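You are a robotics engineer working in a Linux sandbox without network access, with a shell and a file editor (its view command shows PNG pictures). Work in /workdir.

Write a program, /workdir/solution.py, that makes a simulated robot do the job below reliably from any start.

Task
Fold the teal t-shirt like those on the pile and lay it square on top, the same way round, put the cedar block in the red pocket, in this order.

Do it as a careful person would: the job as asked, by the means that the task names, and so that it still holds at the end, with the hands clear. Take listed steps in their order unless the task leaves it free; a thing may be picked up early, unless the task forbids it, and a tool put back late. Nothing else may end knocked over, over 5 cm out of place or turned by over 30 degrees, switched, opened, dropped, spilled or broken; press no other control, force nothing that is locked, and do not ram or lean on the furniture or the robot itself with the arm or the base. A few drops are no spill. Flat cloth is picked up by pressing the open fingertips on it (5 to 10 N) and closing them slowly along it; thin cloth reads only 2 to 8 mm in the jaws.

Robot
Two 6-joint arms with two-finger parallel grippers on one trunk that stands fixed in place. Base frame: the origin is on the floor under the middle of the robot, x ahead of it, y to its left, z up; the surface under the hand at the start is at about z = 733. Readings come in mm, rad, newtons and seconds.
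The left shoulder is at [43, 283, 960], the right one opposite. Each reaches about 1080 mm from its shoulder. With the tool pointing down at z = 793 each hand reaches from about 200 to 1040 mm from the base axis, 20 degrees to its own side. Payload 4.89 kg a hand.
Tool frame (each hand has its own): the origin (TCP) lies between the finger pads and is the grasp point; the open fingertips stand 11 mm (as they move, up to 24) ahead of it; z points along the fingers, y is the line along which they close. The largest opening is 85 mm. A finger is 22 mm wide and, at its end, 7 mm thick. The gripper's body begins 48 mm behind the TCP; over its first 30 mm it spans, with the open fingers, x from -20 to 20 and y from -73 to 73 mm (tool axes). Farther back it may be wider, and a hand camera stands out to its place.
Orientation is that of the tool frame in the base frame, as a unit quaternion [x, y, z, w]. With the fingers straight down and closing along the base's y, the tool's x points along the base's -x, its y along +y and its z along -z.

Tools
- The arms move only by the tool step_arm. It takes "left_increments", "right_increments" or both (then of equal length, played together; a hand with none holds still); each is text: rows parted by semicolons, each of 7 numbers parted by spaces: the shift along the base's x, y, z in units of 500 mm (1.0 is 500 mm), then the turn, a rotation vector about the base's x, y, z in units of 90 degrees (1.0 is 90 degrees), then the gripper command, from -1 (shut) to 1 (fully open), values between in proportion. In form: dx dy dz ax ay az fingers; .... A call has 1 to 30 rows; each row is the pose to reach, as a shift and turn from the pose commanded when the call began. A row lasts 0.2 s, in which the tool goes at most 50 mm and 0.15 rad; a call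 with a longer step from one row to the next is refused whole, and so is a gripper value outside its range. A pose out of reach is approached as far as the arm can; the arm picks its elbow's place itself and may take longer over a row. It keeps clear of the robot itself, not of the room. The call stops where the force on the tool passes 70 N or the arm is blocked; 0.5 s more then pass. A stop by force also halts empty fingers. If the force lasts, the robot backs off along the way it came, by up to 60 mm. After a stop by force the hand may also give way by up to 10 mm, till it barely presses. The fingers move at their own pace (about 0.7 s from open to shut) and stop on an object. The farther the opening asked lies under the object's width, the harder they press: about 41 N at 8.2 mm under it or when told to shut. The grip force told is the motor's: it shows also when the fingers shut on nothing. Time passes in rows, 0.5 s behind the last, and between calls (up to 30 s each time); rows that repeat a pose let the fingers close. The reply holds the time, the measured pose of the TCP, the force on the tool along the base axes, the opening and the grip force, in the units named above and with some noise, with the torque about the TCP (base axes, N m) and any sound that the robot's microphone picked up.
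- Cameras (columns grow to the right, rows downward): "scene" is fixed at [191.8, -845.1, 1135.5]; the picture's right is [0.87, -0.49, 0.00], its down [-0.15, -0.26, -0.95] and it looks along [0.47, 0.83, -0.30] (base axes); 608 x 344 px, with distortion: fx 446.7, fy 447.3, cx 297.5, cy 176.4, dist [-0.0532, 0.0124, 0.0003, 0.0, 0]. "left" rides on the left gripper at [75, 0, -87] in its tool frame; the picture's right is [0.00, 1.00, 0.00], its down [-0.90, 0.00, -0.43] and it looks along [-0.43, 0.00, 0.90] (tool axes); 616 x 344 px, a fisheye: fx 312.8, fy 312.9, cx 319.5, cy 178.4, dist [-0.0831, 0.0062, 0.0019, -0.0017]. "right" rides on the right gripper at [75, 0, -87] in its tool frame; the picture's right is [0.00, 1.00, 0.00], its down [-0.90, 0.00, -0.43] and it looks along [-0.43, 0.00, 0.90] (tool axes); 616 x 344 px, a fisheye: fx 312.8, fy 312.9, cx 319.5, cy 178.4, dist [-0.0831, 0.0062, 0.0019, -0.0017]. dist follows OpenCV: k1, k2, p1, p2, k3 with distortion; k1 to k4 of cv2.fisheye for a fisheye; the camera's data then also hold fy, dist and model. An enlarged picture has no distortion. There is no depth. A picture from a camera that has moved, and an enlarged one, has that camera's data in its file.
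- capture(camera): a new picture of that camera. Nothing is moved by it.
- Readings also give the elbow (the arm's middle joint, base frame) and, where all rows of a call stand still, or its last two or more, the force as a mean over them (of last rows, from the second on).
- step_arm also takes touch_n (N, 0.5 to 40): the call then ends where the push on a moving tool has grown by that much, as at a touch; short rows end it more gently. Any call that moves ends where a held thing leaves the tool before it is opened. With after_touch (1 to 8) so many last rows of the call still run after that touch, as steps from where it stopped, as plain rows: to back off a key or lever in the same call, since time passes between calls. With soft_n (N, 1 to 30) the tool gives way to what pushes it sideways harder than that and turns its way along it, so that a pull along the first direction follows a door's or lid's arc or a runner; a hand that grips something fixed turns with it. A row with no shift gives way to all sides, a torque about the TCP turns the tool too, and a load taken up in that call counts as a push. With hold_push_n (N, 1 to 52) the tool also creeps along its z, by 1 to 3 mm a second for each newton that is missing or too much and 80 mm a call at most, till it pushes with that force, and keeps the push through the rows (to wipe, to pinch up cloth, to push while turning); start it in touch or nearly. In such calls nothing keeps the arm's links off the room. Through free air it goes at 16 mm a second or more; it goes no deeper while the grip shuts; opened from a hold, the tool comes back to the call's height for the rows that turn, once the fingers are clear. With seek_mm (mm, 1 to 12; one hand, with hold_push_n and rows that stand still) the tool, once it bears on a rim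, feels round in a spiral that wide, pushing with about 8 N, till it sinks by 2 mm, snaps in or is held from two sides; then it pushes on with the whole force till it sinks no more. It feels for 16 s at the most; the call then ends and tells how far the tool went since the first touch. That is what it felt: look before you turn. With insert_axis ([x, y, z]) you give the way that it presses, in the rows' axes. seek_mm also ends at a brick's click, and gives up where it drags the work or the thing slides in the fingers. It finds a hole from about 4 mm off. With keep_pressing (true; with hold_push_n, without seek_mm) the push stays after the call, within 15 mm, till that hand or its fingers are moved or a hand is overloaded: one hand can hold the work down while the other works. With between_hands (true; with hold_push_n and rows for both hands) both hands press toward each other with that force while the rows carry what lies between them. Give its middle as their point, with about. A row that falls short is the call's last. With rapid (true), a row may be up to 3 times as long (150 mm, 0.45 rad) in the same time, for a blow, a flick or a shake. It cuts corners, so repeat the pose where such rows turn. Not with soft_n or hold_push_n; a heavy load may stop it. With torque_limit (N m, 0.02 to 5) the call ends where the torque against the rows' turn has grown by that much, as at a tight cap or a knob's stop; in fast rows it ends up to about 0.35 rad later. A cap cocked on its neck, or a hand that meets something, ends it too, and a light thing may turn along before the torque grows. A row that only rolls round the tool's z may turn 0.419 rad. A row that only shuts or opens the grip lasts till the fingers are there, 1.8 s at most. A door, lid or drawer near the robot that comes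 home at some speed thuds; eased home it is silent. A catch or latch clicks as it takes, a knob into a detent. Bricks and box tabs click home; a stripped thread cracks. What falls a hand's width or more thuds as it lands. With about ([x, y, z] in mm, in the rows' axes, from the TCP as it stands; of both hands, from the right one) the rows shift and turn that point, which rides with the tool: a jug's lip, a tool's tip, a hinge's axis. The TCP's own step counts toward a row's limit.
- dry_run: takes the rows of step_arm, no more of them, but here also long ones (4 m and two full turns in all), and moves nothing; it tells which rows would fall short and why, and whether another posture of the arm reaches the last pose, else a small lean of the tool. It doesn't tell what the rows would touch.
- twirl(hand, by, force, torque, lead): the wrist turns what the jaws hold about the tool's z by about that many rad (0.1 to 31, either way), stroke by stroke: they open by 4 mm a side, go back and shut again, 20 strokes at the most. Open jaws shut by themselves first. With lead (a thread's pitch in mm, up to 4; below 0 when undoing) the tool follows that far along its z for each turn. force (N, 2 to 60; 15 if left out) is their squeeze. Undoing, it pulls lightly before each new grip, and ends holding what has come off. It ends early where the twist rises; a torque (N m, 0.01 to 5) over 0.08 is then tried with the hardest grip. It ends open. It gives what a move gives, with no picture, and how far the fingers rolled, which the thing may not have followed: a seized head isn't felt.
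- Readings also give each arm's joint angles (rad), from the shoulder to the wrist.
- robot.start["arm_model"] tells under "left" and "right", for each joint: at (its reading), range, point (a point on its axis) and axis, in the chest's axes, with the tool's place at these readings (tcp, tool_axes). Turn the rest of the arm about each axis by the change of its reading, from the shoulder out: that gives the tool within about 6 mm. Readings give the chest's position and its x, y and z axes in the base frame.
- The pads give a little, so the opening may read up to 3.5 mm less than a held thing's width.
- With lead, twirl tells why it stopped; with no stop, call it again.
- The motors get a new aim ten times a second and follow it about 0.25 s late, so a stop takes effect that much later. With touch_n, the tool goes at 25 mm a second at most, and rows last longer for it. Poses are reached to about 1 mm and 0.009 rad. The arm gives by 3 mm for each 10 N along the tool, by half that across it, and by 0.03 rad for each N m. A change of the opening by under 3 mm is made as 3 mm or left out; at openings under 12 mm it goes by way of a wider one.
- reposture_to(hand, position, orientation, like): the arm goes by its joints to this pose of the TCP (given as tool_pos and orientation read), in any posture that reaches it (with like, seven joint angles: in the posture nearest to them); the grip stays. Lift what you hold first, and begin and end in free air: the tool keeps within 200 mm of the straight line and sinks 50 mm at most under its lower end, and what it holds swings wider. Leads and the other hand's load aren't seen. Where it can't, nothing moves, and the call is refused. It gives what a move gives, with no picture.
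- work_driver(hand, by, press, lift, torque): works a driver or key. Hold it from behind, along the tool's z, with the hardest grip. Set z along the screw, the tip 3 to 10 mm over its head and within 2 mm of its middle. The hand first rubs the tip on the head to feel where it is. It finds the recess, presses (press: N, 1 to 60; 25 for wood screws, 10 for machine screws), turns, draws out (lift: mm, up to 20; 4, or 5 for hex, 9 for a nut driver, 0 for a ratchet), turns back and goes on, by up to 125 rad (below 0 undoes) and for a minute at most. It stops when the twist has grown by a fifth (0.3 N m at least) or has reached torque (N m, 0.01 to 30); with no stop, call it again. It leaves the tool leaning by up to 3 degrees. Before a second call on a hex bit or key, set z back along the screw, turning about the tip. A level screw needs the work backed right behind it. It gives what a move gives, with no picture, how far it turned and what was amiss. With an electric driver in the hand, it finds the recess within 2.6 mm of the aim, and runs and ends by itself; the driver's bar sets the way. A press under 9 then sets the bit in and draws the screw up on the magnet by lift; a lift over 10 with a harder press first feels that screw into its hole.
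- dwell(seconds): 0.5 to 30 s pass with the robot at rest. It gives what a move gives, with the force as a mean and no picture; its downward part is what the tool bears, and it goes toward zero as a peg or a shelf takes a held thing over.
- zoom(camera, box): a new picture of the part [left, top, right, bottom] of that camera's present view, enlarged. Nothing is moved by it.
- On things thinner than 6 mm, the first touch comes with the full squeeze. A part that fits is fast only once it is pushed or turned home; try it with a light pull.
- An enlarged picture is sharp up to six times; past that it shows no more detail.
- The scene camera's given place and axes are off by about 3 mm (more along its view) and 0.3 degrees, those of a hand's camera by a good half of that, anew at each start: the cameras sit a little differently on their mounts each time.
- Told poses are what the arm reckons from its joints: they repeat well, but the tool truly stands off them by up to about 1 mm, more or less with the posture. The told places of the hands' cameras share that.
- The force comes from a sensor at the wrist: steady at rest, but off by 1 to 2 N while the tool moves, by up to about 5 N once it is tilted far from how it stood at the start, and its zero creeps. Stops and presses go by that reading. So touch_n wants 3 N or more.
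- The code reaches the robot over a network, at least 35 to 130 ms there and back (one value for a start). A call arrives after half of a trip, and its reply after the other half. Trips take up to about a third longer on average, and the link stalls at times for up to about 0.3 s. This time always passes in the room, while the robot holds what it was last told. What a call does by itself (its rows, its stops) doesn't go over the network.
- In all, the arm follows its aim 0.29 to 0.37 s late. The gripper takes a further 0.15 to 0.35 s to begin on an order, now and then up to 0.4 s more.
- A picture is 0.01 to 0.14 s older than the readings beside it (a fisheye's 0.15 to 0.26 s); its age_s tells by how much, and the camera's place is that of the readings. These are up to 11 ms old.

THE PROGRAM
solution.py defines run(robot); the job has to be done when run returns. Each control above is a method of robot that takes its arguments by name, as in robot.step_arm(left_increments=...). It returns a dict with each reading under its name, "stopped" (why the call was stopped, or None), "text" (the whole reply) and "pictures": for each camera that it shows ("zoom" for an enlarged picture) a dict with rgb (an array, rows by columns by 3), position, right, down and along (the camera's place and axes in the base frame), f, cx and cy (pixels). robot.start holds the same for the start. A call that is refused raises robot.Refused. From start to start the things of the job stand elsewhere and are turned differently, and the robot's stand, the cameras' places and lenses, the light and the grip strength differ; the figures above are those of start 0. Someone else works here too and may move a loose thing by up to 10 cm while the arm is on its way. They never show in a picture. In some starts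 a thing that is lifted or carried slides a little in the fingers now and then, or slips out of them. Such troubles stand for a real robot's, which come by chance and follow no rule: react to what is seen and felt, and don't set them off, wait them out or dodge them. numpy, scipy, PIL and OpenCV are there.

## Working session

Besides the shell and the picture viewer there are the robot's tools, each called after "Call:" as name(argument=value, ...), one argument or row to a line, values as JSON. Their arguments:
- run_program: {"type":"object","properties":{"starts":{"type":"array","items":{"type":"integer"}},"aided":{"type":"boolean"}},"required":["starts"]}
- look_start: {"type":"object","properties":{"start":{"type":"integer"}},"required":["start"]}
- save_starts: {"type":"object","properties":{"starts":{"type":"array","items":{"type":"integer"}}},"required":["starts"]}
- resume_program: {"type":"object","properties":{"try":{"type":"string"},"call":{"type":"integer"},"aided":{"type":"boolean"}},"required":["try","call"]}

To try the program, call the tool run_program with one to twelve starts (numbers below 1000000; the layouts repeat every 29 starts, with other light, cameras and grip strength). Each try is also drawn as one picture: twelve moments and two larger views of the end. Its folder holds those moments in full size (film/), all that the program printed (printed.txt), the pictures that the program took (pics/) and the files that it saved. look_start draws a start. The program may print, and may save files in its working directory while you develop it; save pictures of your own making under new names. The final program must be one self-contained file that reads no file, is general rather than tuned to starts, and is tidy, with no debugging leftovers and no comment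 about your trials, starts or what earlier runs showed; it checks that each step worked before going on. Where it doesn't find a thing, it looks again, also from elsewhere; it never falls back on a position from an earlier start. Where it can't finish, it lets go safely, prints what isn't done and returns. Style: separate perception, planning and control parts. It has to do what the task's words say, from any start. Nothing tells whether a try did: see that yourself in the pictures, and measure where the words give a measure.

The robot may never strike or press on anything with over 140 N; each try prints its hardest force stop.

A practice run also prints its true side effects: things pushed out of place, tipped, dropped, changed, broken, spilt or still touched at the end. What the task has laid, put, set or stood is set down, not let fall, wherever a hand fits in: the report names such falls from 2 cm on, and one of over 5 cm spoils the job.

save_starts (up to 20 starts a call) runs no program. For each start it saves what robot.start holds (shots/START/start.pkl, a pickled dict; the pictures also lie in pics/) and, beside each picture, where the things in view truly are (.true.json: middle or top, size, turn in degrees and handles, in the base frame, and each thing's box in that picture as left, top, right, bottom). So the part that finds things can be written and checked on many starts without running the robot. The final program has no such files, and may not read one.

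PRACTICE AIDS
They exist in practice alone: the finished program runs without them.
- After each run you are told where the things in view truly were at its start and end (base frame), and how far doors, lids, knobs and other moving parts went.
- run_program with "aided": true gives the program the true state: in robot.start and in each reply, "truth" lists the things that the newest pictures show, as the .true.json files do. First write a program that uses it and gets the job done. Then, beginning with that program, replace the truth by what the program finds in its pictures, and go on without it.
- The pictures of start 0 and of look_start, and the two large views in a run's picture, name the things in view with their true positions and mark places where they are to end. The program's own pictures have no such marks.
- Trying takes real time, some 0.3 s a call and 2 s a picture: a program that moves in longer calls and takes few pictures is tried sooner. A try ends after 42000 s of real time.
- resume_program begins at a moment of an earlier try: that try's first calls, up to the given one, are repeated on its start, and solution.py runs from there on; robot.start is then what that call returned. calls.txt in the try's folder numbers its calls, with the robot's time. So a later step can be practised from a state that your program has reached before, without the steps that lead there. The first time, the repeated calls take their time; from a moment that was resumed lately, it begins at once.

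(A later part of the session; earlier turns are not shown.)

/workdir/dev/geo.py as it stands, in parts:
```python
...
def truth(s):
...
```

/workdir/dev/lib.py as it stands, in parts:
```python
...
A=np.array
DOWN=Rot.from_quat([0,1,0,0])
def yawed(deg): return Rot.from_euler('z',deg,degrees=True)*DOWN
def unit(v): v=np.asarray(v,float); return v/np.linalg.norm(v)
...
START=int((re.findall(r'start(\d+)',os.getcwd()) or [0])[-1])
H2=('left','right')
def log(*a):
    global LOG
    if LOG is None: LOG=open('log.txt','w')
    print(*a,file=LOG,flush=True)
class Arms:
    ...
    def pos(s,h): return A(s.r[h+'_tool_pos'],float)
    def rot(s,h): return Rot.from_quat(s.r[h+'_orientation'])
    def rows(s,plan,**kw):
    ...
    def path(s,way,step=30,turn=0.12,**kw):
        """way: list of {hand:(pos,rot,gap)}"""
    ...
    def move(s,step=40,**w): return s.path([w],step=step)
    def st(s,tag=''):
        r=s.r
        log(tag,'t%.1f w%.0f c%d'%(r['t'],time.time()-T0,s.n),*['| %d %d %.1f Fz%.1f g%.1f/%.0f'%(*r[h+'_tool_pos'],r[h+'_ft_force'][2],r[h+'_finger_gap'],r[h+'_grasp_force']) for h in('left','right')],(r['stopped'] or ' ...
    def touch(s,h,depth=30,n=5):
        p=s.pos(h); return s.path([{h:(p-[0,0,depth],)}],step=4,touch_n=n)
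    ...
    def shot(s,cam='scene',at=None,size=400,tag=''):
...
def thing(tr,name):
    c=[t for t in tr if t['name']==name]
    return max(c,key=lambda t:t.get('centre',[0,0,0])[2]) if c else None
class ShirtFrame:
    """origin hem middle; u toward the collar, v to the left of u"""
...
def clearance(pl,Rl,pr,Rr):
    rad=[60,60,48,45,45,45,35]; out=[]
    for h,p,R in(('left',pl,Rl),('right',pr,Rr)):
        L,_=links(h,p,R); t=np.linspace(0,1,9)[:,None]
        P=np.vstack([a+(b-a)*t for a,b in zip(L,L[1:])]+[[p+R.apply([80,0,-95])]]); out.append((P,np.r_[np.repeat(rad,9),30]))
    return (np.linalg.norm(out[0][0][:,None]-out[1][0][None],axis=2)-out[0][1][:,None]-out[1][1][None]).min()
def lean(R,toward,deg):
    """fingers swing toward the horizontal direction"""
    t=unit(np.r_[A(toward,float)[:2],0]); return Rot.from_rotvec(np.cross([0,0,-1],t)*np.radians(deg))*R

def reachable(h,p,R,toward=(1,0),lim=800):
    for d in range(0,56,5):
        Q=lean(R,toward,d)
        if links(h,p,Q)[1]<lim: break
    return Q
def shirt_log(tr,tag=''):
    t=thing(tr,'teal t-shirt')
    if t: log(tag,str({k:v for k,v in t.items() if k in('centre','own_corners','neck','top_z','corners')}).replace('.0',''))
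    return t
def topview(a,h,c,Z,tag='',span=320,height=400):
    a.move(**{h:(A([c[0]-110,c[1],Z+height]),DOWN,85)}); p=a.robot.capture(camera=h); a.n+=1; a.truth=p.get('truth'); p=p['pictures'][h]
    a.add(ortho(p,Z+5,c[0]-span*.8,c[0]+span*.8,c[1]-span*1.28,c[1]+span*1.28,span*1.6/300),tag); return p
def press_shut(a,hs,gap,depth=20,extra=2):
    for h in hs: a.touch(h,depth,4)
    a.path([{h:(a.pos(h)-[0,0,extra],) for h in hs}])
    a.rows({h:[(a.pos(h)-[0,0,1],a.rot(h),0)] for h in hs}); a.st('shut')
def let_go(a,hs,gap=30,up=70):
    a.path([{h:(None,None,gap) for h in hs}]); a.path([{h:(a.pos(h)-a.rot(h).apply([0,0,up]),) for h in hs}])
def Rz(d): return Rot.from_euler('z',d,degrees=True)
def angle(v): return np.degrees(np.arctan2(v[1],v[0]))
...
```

View /workdir/dev/v.jpg

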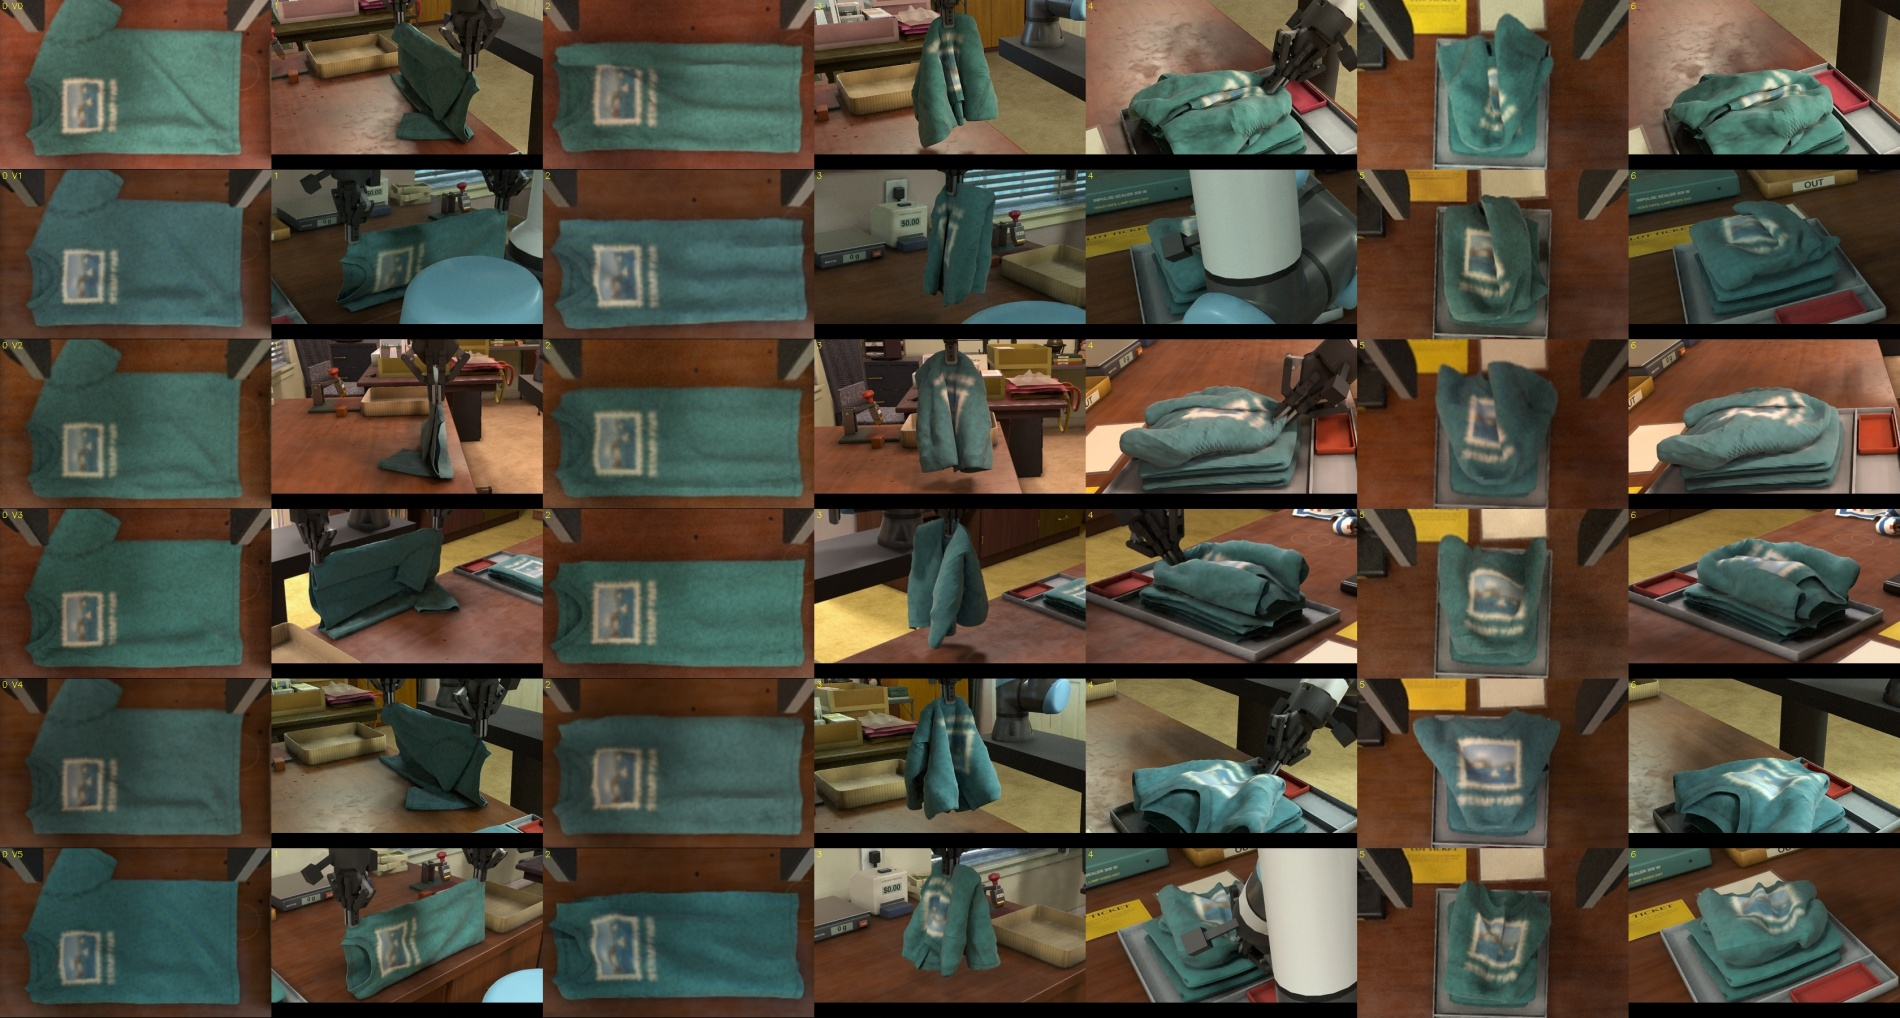

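View /workdir/start0/pics/000_left.png

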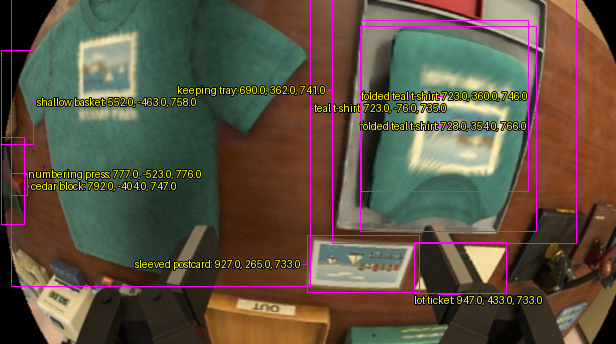

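```bash
cd /workdir && cp solution.py dev/exp_B.py && python3 - <<'E'
import pickle,sys
sys.path.insert(0,'dev')
from lib import *
s=pickle.load(open('shots/11/start.pkl','rb'))
for h in H2:
    m=s['arm_model'][h]
    print(h, m.keys() if isinstance(m,dict) else type(m))
    js=m['joints'] if 'joints' in m else m
    for j in js: print(j if not isinstance(js,dict) else (j,js[j]))
for k in range(29):
    t=truth(k); p=t.get('folded teal t-shirt'); T=t.get('teal t-shirt')
    if p:
        c=A(p['centre'][:2]); B=A([60,-420])
        print(k,'pile',c,'shirt',T['centre'][:2] if T else None,'R near %.0f far %.0f'%(np.linalg.norm(c+[-100,-60]-B),np.linalg.norm(c+[100,-60]-B)),'L %.0f'%np.linalg.norm(c-[60,420]))
E
cat > solution.py <<'E'
import sys; sys.path.insert(0,'/workdir/dev')
from lib import *
def run(robot):
    a=Arms(robot); Z=737; c=A([600,110,Z+160.])
    for far,near in (('right','left'),('left','right')):
      sg=1 if far=='left' else -1
      for yf in (0,178,-178):
        a.path([{far:(c+[100,sg*250,60],yawed(0),40),near:(c+[-100,-sg*250,60],yawed(0),40)},{far:(None,yawed(yf/2))},{far:(None,yawed(yf))}],step=45)
        log('##',far,yf,np.round(a.r[far+'_joint angles'],2))
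        for lf,ln in ((20,35),(10,25),(0,25),(0,10),(-15,35)):
            Rf=lean(yawed(yf),[-1,0],lf); Rn=lean(DOWN,[1,0],ln)
            for sep in (200,140,110):
                try: a.path([{far:(c+[sep/2,0,0],Rf),near:(c-[sep/2,0,0],Rn)}],step=30)
                except robot.Refused as e: log('ref',e)
            log(lf,ln,'sep %.0f'%np.linalg.norm(a.pos(far)-a.pos(near)),'clr %.0f'%clearance(a.pos('left'),a.rot('left'),a.pos('right'),a.rot('right')))
            a.path([{far:(c+[110,0,0],),near:(c-[110,0,0],)}],step=30)
        a.path([{far:(c+[100,sg*250,60],yawed(yf)),near:(c+[-100,-sg*250,60],yawed(0))},{far:(None,yawed(yf/2))},{far:(None,yawed(0))}],step=45)
E
```

```text
left dict_keys(['at', 'range', 'point', 'axis', 'slides', 'tcp', 'tool_axes'])
('at', [-0.29112, 0.18448, 0.0, 1.65928, 1.84394, 1.56992, -0.2906])
('range', [[-2.96706, 2.96706], [-1.65806, 1.95477], [0.0, 0.0], [0.03491, 2.86234], [-1.15192, 4.76475], [-2.96706, 2.96706], [-3.05433, 3.05433]])
('point', [[60.0, 420.0, 0.0], [99.6, 287.8, 0.0], [99.6, 287.8, 0.0], [136.7, 435.7, 417.8], [498.3, 544.0, 312.1], [534.8, 422.4, 312.1], [630.6, 451.0, 212.2]])
('axis', [[0.0, 0.0, -1.0], [-0.2871, 0.9579, 0.0], [0.0, 0.0, 0.0], [-0.2871, 0.9579, 0.0], [0.2871, -0.9579, 0.0], [0.9579, 0.2871, 0.0002], [-0.0005, 0.0007, 1.0]])
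('slides', [False, False, False, False, False, False, False])
('tcp', [630.7, 450.9, 70.1])
('tool_axes', [[-1.0, -0.0006, -0.0005], [-0.0006, 1.0, -0.0007], [0.0005, -0.0007, -1.0]])
right dict_keys(['at', 'range', 'point', 'axis', 'slides', 'tcp', 'tool_axes'])
('at', [-0.71908, -0.32027, 0.0, 1.87955, 1.55998, 1.57097, -0.71925])
('range', [[-2.96706, 2.96706], [-1.65806, 1.95477], [0.0, 0.0], [0.03491, 2.86234], [-1.15192, 4.76475], [-2.96706, 2.96706], [-3.05433, 3.05433]])
('point', [[60.0, -420.0, 0.0], [150.9, -316.2, 0.0], [150.9, -316.2, 0.0], [-36.0, -326.6, 403.4], [258.9, -584.8, 407.9], [342.5, -489.3, 407.9], [417.8, -555.2, 307.9]])
('axis', [[0.0, 0.0, 1.0], [0.6587, 0.7524, 0.0], [0.0, 0.0, 0.0], [0.6587, 0.7524, 0.0], [-0.6587, -0.7524, 0.0], [-0.7524, 0.6587, -0.0006], [0.0003, -0.0005, -1.0]])
('slides', [False, False, False, False, False, False, False])
('tcp', [417.9, -555.3, 165.9])
('tool_axes', [[-1.0, -0.0001, -0.0003], [-0.0001, 1.0, -0.0005], [0.0003, -0.0005, -1.0]])
0 pile [728. 354.] shirt [723.0, -76.0] R near 912 far 1049 L 671
1 pile [684. 448.] shirt [726.0, 53.0] R near 963 far 1085 L 625
2 pile [754. 384.] shirt [741.0, -44.0] R near 952 far 1088 L 695
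3 pile [811. 404.] shirt [829.0, -24.0] R near 1004 far 1144 L 751
4 pile [756. 429.] shirt [784.0, 34.0] R near 989 far 1121 L 696
5 pile [685. 377.] shirt [669.0, -17.0] R near 905 far 1034 L 626
6 pile [620. 452.] shirt [711.0, 52.0] R near 933 far 1046 L 561
7 pile [835. 323.] shirt [844.0, -64.0] R near 960 far 1110 L 781
8 pile [690. 458.] shirt [712.0, 48.0] R near 975 far 1096 L 631
9 pile [790. 309.] shirt [781.0, -103.0] R near 919 far 1066 L 738
10 pile [743. 599.] shirt [816.0, 201.0] R near 1122 far 1238 L 706
11 pile [674. 515.] shirt [728.0, 108.0] R near 1015 far 1129 L 621
12 pile [613. 485.] shirt [701.0, 125.0] R near 959 far 1068 L 557
13 pile [662. 430.] shirt [716.0, 37.0] R near 936 far 1057 L 602
14 pile [654. 451.] shirt [704.0, 25.0] R near 950 far 1067 L 595
15 pile [802. 390.] shirt [810.0, -28.0] R near 987 far 1128 L 743
16 pile [819. 430.] shirt [853.0, 19.0] R near 1029 far 1167 L 759
17 pile [697. 508.] shirt [728.0, 82.0] R near 1021 far 1139 L 643
18 pile [806. 520.] shirt [842.0, 108.0] R near 1092 far 1221 L 753
19 pile [630. 577.] shirt [721.0, 168.0] R near 1048 far 1152 L 591
20 pile [614. 484.] shirt [663.0, 73.0] R near 958 far 1068 L 558
21 pile [586. 525.] shirt [661.0, 125.0] R near 982 far 1084 L 536
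22 pile [709. 420.] shirt [747.0, -40.0] R near 954 far 1081 L 649
23 pile [691. 348.] shirt [680.0, -73.0] R near 885 far 1018 L 635
24 pile [556. 600.] shirt [643.0, 189.0] R near 1038 far 1130 L 528
25 pile [702. 613.] shirt [793.0, 223.0] R near 1114 far 1224 L 670
26 pile [656. 385.] shirt [660.0, -15.0] R near 895 far 1020 L 597
27 pile [583. 478.] shirt [649.0, 67.0] R near 939 far 1044 L 526
28 pile [599. 473.] shirt [679.0, 69.0] R near 942 far 1050 L 542
```

Call:
run_program(
  starts=[11],
  aided=true,
)

```text
start 11: the program crashed; ended at 95 s after 68 calls; force stops 0; side effects: none; picture: runs/009_start11/film.png
truly, at the start (base frame, mm): teal t-shirt middle [728.0, 108.0, 740.0], its own corners (two of the hem, then the upper outer ends) [[959.0, -59.0, 739.0], [960.0, 274.0, 740.0], [614.0, 361.0, 740.0], [613.0, -144.0, 740.0]], the middle of its top edge [525.0, 109.0, 739.0], 100% lying open; cedar block middle [813.0, -212.0, 751.0], turned 177.0 degrees; red pocket top [500.0, 484.0, 742.0], turned -92.0 degrees; folded teal t-shirt middle [674.0, 515.0, 771.0]; folded teal t-shirt middle [668.0, 521.0, 751.0]; keeping tray middle [635.0, 520.0, 745.0], turned -92.0 degrees; sleeved postcard middle [880.0, 475.0, 738.0], turned 93.0 degrees; lot ticket middle [876.0, 645.0, 738.0], turned -90.0 degrees; library seal press lever middle [794.0, 823.0, 870.0], turned to -0.0 degrees (shut 0.0, open 26.0)
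truly, at the end (base frame, mm): teal t-shirt middle [728.0, 108.0, 740.0], its own corners (two of the hem, then the upper outer ends) [[959.0, -59.0, 739.0], [960.0, 274.0, 740.0], [614.0, 361.0, 740.0], [613.0, -144.0, 740.0]], the middle of its top edge [525.0, 109.0, 739.0], 100% lying open; cedar block middle [813.0, -212.0, 751.0], turned 177.0 degrees; red pocket top [500.0, 484.0, 742.0], turned -92.0 degrees; shallow basket middle [620.0, -298.0, 762.0], turned -89.0 degrees; postal scale tare key middle [1007.0, 41.0, 759.0], slid to -0.0 (shut 0.0, open 3.0); numbering press knob middle [846.0, -326.0, 813.0], turned to -0.0 degrees (shut 0.0, open 18.0); numbering press middle [850.0, -326.0, 780.0], turned -88.0 degrees; keeping tray middle [635.0, 520.0, 745.0], turned -92.0 degrees; folded teal t-shirt middle [674.0, 515.0, 771.0]; postage printer print key middle [1106.0, -109.0, 868.0], slid to -0.0 (shut 0.0, open 3.0); folded teal t-shirt middle [668.0, 521.0, 751.0]
truly, parts that move: library seal press lever turns from 0 (shut) to 26 (open) degrees: -0 at the start, -0 to -0 on the way, -0 at the end; numbering press knob turns from 0 (shut) to 18 (open) degrees: -0 at the start, -0 to -0 on the way, -0 at the end; desk right top drawer slides from 0 (shut) to 360 (open) mm: 0 at the start, 0 to 0 on the way, 0 at the end; postal scale tare key slides from 0 (shut) to 3 (open) mm: -0 at the start, -0 to -0 on the way, -0 at the end; postage printer print key slides from 0 (shut) to 3 (open) mm: -0 at the start, -0 to -0 on the way, -0 at the end
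Traceback (most recent call last):
  File "solution.py", line 17, in run
    a.path([{far:(c+[100,sg*250,60],yawed(yf)),near:(c+[-100,-sg*250,60],yawed(0))},{far:(None,yawed(yf/2))},{far:(None,yawed(0))}],step=45)
    ~~~~~~^^^^^^^^^^^^^^^^^^^^^^^^^^^^^^^^^^^^^^^^^^^^^^^^^^^^^^^^^^^^^^^^^^^^^^^^^^^^^^^^^^^^^^^^^^^^^^^^^^^^^^^^^^^^^^^^^^^^^^^^^^^^^^^^^^
  File "/workdir/dev/lib.py", line 57, in path
    return s.rows(plan,**kw)
           ~~~~~~^^^^^^^^^^^
  File "/workdir/dev/lib.py", line 34, in rows
    s.r=s.robot.step_arm(**args,**kw); s.n+=1
        ~~~~~~~~~~~~~~~~^^^^^^^^^^^^^
Refused: row 1 steps farther than a row can; nothing moved
```

```bash
cd /workdir && cut -c1-330 $(ls -d runs/* | tail -1)/log.txt | head -90
```

```text
## right 0 [0.22 0.53 0.   1.37 1.9  1.57 0.22]
20 35 sep 110 clr 40
10 25 sep 110 clr 20
0 25 sep 110 clr 2
0 10 sep 119 clr -4
-15 35 sep 110 clr -17
## right 178 [ 0.22  0.53  0.    1.37  1.9   1.57 -2.89]
20 35 sep 110 clr 40
10 25 sep 110 clr 40
0 25 sep 111 clr 41
0 10 sep 110 clr -2
-15 35 sep 110 clr 20
## right -178 [0.21 0.52 0.   1.38 1.92 1.56 3.06]
STOP short 251 ['right hand out of reach, approached as far as the arm can: row 1 (row 1: joint 6 at its end (1 is at the shoulder); short by 21.0 mm and 0.052 rad)']
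STOP short 246 ['right hand out of reach, approached as far as the arm can: row 1 (row 1: joint 6 at its end (1 is at the shoulder); short by 21.0 mm and 0.052 rad)']
STOP short 242 ['right hand out of reach, approached as far as the arm can: row 1 (row 1: joint 6 at its end (1 is at the shoulder); short by 21.0 mm and 0.052 rad)']
20 35 sep 450 clr 371
STOP short 229 ['right hand out of reach, approached as far as the arm can: row 1 (row 1: joint 6 at its end (1 is at the shoulder); short by 21.0 mm and 0.017 rad)']
STOP short 222 ['right hand out of reach, approached as far as the arm can: row 1 (row 1: joint 6 at its end (1 is at the shoulder); short by 21.0 mm and 0.052 rad)']
STOP short 217 ['right hand out of reach, approached as far as the arm can: row 1 (row 1: joint 6 at its end (1 is at the shoulder); short by 21.0 mm and 0.052 rad)']
STOP short 212 ['right hand out of reach, approached as far as the arm can: row 1 (row 1: joint 6 at its end (1 is at the shoulder); short by 21.0 mm and 0.052 rad)']
10 25 sep 359 clr 289
STOP short 190 ['right hand out of reach, approached as far as the arm can: row 1 (row 1: joint 6 at its end (1 is at the shoulder); short by 12.0 mm and 0.017 rad)']
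STOP short 187 ['right hand out of reach, approached as far as the arm can: row 1 (row 1: joint 6 at its end (1 is at the shoulder); short by 24.0 mm and 0.052 rad)']
STOP short 187 ['right hand out of reach, approached as far as the arm can: row 1 (row 1: joint 6 at its end (1 is at the shoulder); short by 24.0 mm and 0.052 rad)']
STOP short 187 ['right hand out of reach, approached as far as the arm can: row 1 (row 1: joint 6 at its end (1 is at the shoulder); short by 25.0 mm and 0.052 rad)']
0 25 sep 298 clr 228
STOP short 166 ['right hand out of reach, approached as far as the arm can: row 1 (row 1: joint 6 at its end (1 is at the shoulder); short by 11.0 mm and 0.017 rad)']
STOP short 164 ['right hand out of reach, approached as far as the arm can: row 1 (row 1: joint 6 at its end (1 is at the shoulder); short by 25.0 mm and 0.07 rad)']
STOP short 165 ['right hand out of reach, approached as far as the arm can: row 1 (row 1: joint 6 at its end (1 is at the shoulder); short by 25.0 mm and 0.07 rad)']
STOP short 166 ['right hand out of reach, approached as far as the arm can: row 1 (row 1: joint 6 at its end (1 is at the shoulder); short by 26.0 mm and 0.07 rad)']
0 10 sep 260 clr 190
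STOP short 143 ['right hand out of reach, approached as far as the arm can: row 1 (row 1: joint 6 at its end (1 is at the shoulder); short by 11.0 mm and 0.017 rad)']
STOP short 142 ['right hand out of reach, approached as far as the arm can: row 1 (row 1: joint 6 at its end (1 is at the shoulder); short by 27.0 mm and 0.105 rad)']
STOP short 144 ['right hand out of reach, approached as far as the arm can: row 1 (row 1: joint 6 at its end (1 is at the shoulder); short by 28.0 mm and 0.105 rad)']
STOP short 147 ['right hand out of reach, approached as far as the arm can: row 1 (row 1: joint 6 at its end (1 is at the shoulder); short by 28.0 mm and 0.105 rad)']
-15 35 sep 236 clr 166
STOP short 123 ['right hand out of reach, approached as far as the arm can: row 1 (row 1: joint 6 at its end (1 is at the shoulder); short by 11.0 mm and 0.017 rad)']
STOP short 207 ['right hand out of reach, approached as far as the arm can: row 1 (row 1: joint 6 at its end (1 is at the shoulder); short by 9.0 mm and 0.052 rad)']
```

```bash
cd /workdir
cat >> dev/lib.py <<'E'
def tip(g): return 24-57+np.sqrt(57**2-(g/2-6.3)**2)
def gather(a,hs,g0,g1=0,force=8,depth=35,step=6):
    for h in hs: a.touch(h,depth,4)
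    gs=np.linspace(g0,max(g1,20),int(np.ceil((g0-max(g1,20))/step))+1)
    pl={h:[(a.pos(h),a.rot(h),g0)]*3+[(a.pos(h)-a.rot(h).apply([0,0,tip(gs[k-1])-tip(g0)+.1*k]),a.rot(h),gs[k]) for k in range(1,len(gs))] for h in hs}
    for h in hs: pl[h].append(pl[h][-1][:2]+(g1,))
    a.rows(pl,hold_push_n=force)
def spread(a,h,g0,g1,step=6):
    gs=np.linspace(g0,g1,int(np.ceil((g1-g0)/step))+1)
    a.rows({h:[(a.pos(h)-a.rot(h).apply([0,0,tip(gs[k-1])-tip(g0)+.1*k]),a.rot(h),gs[k]) for k in range(1,len(gs))]})
E
cat > solution.py <<'E'
import sys; sys.path.insert(0,'/workdir/dev')
from lib import *
def run(robot):
    V=START//29%8
    mode,G=[('across',84),('along',84),('across',58),('fold',56),('side',56),('drag',56),('open',56),('along',58)][V]
    FV=92; HG=[40,30][V%2]; HL=[40,40,20,20][V%4]
    log('var',mode,G,HG,HL)
    a=Arms(robot); tr=robot.start['truth']; T=thing(tr,'teal t-shirt'); S=ShirtFrame(T); Z=thing(tr,'cedar block')['foot_top_z'][0]
    pile=thing(tr,'folded teal t-shirt'); st=a.st; a.st=lambda *x:None
    C=S(225,0,Z+100); E=C[0]-280; yc=C[1]; gap=30
    P={'left':S(420,FV,Z+34),'right':S(18,FV,Z+34)}
    R={h:reachable(h,P[h],DOWN) for h in P}
    a.path([{h:(P[h]+[0,0,100],R[h],gap) for h in P},{h:(P[h],) for h in P}],step=45)
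    press_shut(a,H2,gap)
    p0={h:a.pos(h) for h in P}; mid=(p0['left']+p0['right'])/2; half=(p0['left']-p0['right'])/2; half[2]=0; half*=1+4/400
    def both(m,ang,ln=0):
        Q=Rz(ang); o={}
        for h,sg in(('left',1),('right',-1)):
            p=A(m,float)+sg*Q.apply(half); o[h]=(p,reachable(h,p,lean(Q*DOWN,[1,0],ln)))
        return o
    xe=E+45; y0=yc-10; z0=Z+24
    a.path([both(mid+[0,5,60],0),both(mid+[-10,60,200],0),both([mid[0],yc,z0+330],-20),both([(mid[0]+xe+400)/2,yc,z0+360],-55),both([xe+400,y0,z0+360],-90)],step=35)
    a.path([both([xe+370,y0,z0+335],-90),both([xe+200,y0,z0+175],-90,20),both([xe+60,y0,z0+45],-90,30),both([xe,y0,z0+8],-90,30)],step=25)
    tipx=(a.pos('left')+a.rot('left').apply([0,0,23]))[0]
    let_go(a,H2); xh=tipx-13
    a.move(left=([500,yc+330,Z+300],DOWN),right=(None,DOWN)); topview(a,'right',[xh+150,y0,Z],Z,f'V{V}',span=220,height=350); T=shirt_log(a.truth,'1'); log('xh',xh)
    # ---- second side
    oc=A(T['own_corners']); hem=max(oc[:2],key=lambda p:p[0]); yh=hem[1]; yn=T['neck'][1]
    P={'left':A([T['neck'][0]+FV,yn-15,Z+34]),'right':A([hem[0]-(166-FV),yh+18,Z+34])}
    a.path([{h:(P[h]+[0,0,70],yawed(-90),gap) for h in P},{h:(P[h],) for h in P}],step=45)
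    press_shut(a,H2,gap); p={h:a.pos(h) for h in P}; Wd=2*FV-10
    prof=[(0.85,35),(.45,125),(.15,160),(-.1,165),(.15,150),(.5,100),(.85,35),(1,10)]
    way=[{h:(A([xh+5+(Wd-18)*f,p[h][1]+(2 if h=='left' else -2),z0+z]),) for h in P} for f,z in prof]
    a.path(way[:4],step=25); a.path(way[4:],step=20); let_go(a,H2)
    Cs=A([xh+Wd/2,(yh+yn)/2,Z])
    a.move(left=([450,yc+330,Z+300],DOWN)); topview(a,'right',Cs+[30,0,0],Z,span=190,height=330); T=shirt_log(a.truth,'2')
    # ---- half fold
    g=A([A(T['corners'])[:,0].mean(),T['neck'][1]-218,Z+22]); w=60
    R={'right':lean(DOWN,[-1,0],5),'left':lean(DOWN,[1,0],22)}; off={'right':A([w,0,0]),'left':A([-w,0,0])}
    def pair(m,ang,ln=0,gp=None):
        o={}
        for h in H2:
            Q=lean(Rz(ang)*R[h],[1,0],ln); o[h]=(A(m,float)+Rz(ang).apply(off[h])-Q.apply([0,0,23]),Q,gp)
        return o
    a.path([{'right':pair(g+[0,0,100],0,0,HG)['right']},pair(g+[0,0,70],0,0,HG),pair(g,0)],step=45)
    press_shut(a,H2,HG,30,2); st('half')
    xn=E+50; yn=yc+60; Lh=222-HG/2
    a.path([pair(g+[0,0,40],0),pair([g[0],g[1],Z+Lh+30],0),pair([xn+Lh+15,yn,Z+Lh+30],-90)],step=25)
    a.shot(at=A([xn+Lh,yn,Z+130]),size=250)
    way=[]
    for f in (0,.15,.35,.6,.85,1):
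        xx=(Lh+10)*(1-f); zz=.6*Lh*(1-f)+.4*Lh*np.sqrt(1-f*f)
        way.append(pair([xn+xx,yn,Z+zz+14],-90,HL*min(1,f*1.3)))
    a.path(way,step=18); st('down'); let_go(a,H2,36)
    Cs=A([xn+100,yn,Z]); a.move(right=([480,-200,Z+300],yawed(0))); topview(a,'left',Cs,Z+15,span=150,height=300); T=shirt_log(a.truth,'3'); a.shot(at=Cs,size=200)
    # ---- transfer
    pc=A(pile['corners'])[:,:2]; far=pc[np.argsort(pc[:,0])[2:]]; d=far[0]-far[1]; u=unit([abs(d[1]),-d[0]*np.sign(d[1])]); ctr=far.mean(0)-100*u; zt=pile['top_z']
    c=A([T['neck'][0]-105,yn]); rot=angle(u); h='left'
    if mode in('across','along'):
        y=0 if mode=='across' else -90
        a.path([{h:(np.r_[c,Z+150],yawed(y),G)},{h:(np.r_[c,Z+45+tip(G)],)}],step=45)
        gather(a,[h],G,0,9,45); st('grip'); p=a.pos(h); g1=a.r['left_finger_gap']
        a.path([{h:(np.r_[c,zt+150],)}],step=20); a.shot(at=a.pos(h)-[0,0,60],size=200)
        a.path([{h:(np.r_[ctr,zt+150],yawed(y+rot))},{h:(np.r_[ctr,zt+p[2]-Z+8],)}],step=25); a.touch(h,25,3); st('laid'); a.shot(at=np.r_[ctr,zt],size=200)
        spread(a,h,g1,min(85,G+8)); a.path([{h:(a.pos(h)+[0,0,80],)}])
    else:
        n={'fold':A([1.,0]),'open':A([-1.,0]),'side':A([0,-1.]),'drag':A([0,-1.])}[mode]; Lh=180 if n[1] else 215
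        ins=30 if mode=='open' else 22
        g=c-n*(Lh/2-ins); n2=Rz(rot).apply([*n,0])[:2]; y=0 if n[1] else -90; Lq=Lh-ins-10
        a.path([{h:(np.r_[g,Z+150],yawed(y),G)},{h:(np.r_[g,Z+45+tip(G)],)}],step=45)
        gather(a,[h],G,0,9,45); st('grip'); p=a.pos(h); g2=ctr-n2*(Lh/2-ins-5); R1=yawed(y+rot)
        if mode=='drag':
            Q=lean(R1,n2,40)
            a.path([{h:(p+[0,0,30],)},{h:(np.r_[g,zt+95],Q)},{h:(np.r_[g2+n2*150,zt+95],)}],step=20); a.shot(at=a.pos(h)-[0,0,60],size=250)
            a.path([{h:(np.r_[g2+n2*30,zt+50]-Q.apply([0,0,23]),)},{h:(np.r_[g2,zt+12]-Q.apply([0,0,23]),)}],step=15)
        else:
            a.path([{h:(p+[*(n*15),50],)},{h:(p+[*(n*70),140],)},{h:(np.r_[g+n*Lq*.7,zt+Lq+55],)}],step=25)
            a.shot(at=a.pos(h)-[0,0,110],size=250)
            a.path([{h:(np.r_[g2+n2*(Lq+5),zt+Lq+45],R1)}],step=25); way=[]
            for f in (0,.15,.35,.6,.85,1):
                xx=Lq*(1-f); zz=.6*Lq*(1-f)+.4*Lq*np.sqrt(1-f*f); Q=lean(R1,n2,35*min(1,f*1.3))
                way.append({h:(np.r_[g2+n2*xx,zt+zz+12]-Q.apply([0,0,23]),Q)})
            a.path(way,step=15)
        st('laid'); a.shot(at=np.r_[ctr,zt],size=200); let_go(a,[h],56)
    a.move(left=(None,DOWN)); topview(a,'left',np.r_[ctr+[10,0],Z],zt+15,span=170,height=300); shirt_log(a.truth,'4'); log('ctr',ctr,u); st(); a.shot(at=np.r_[ctr,zt],size=200)
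E
```

```text
(no output)
```

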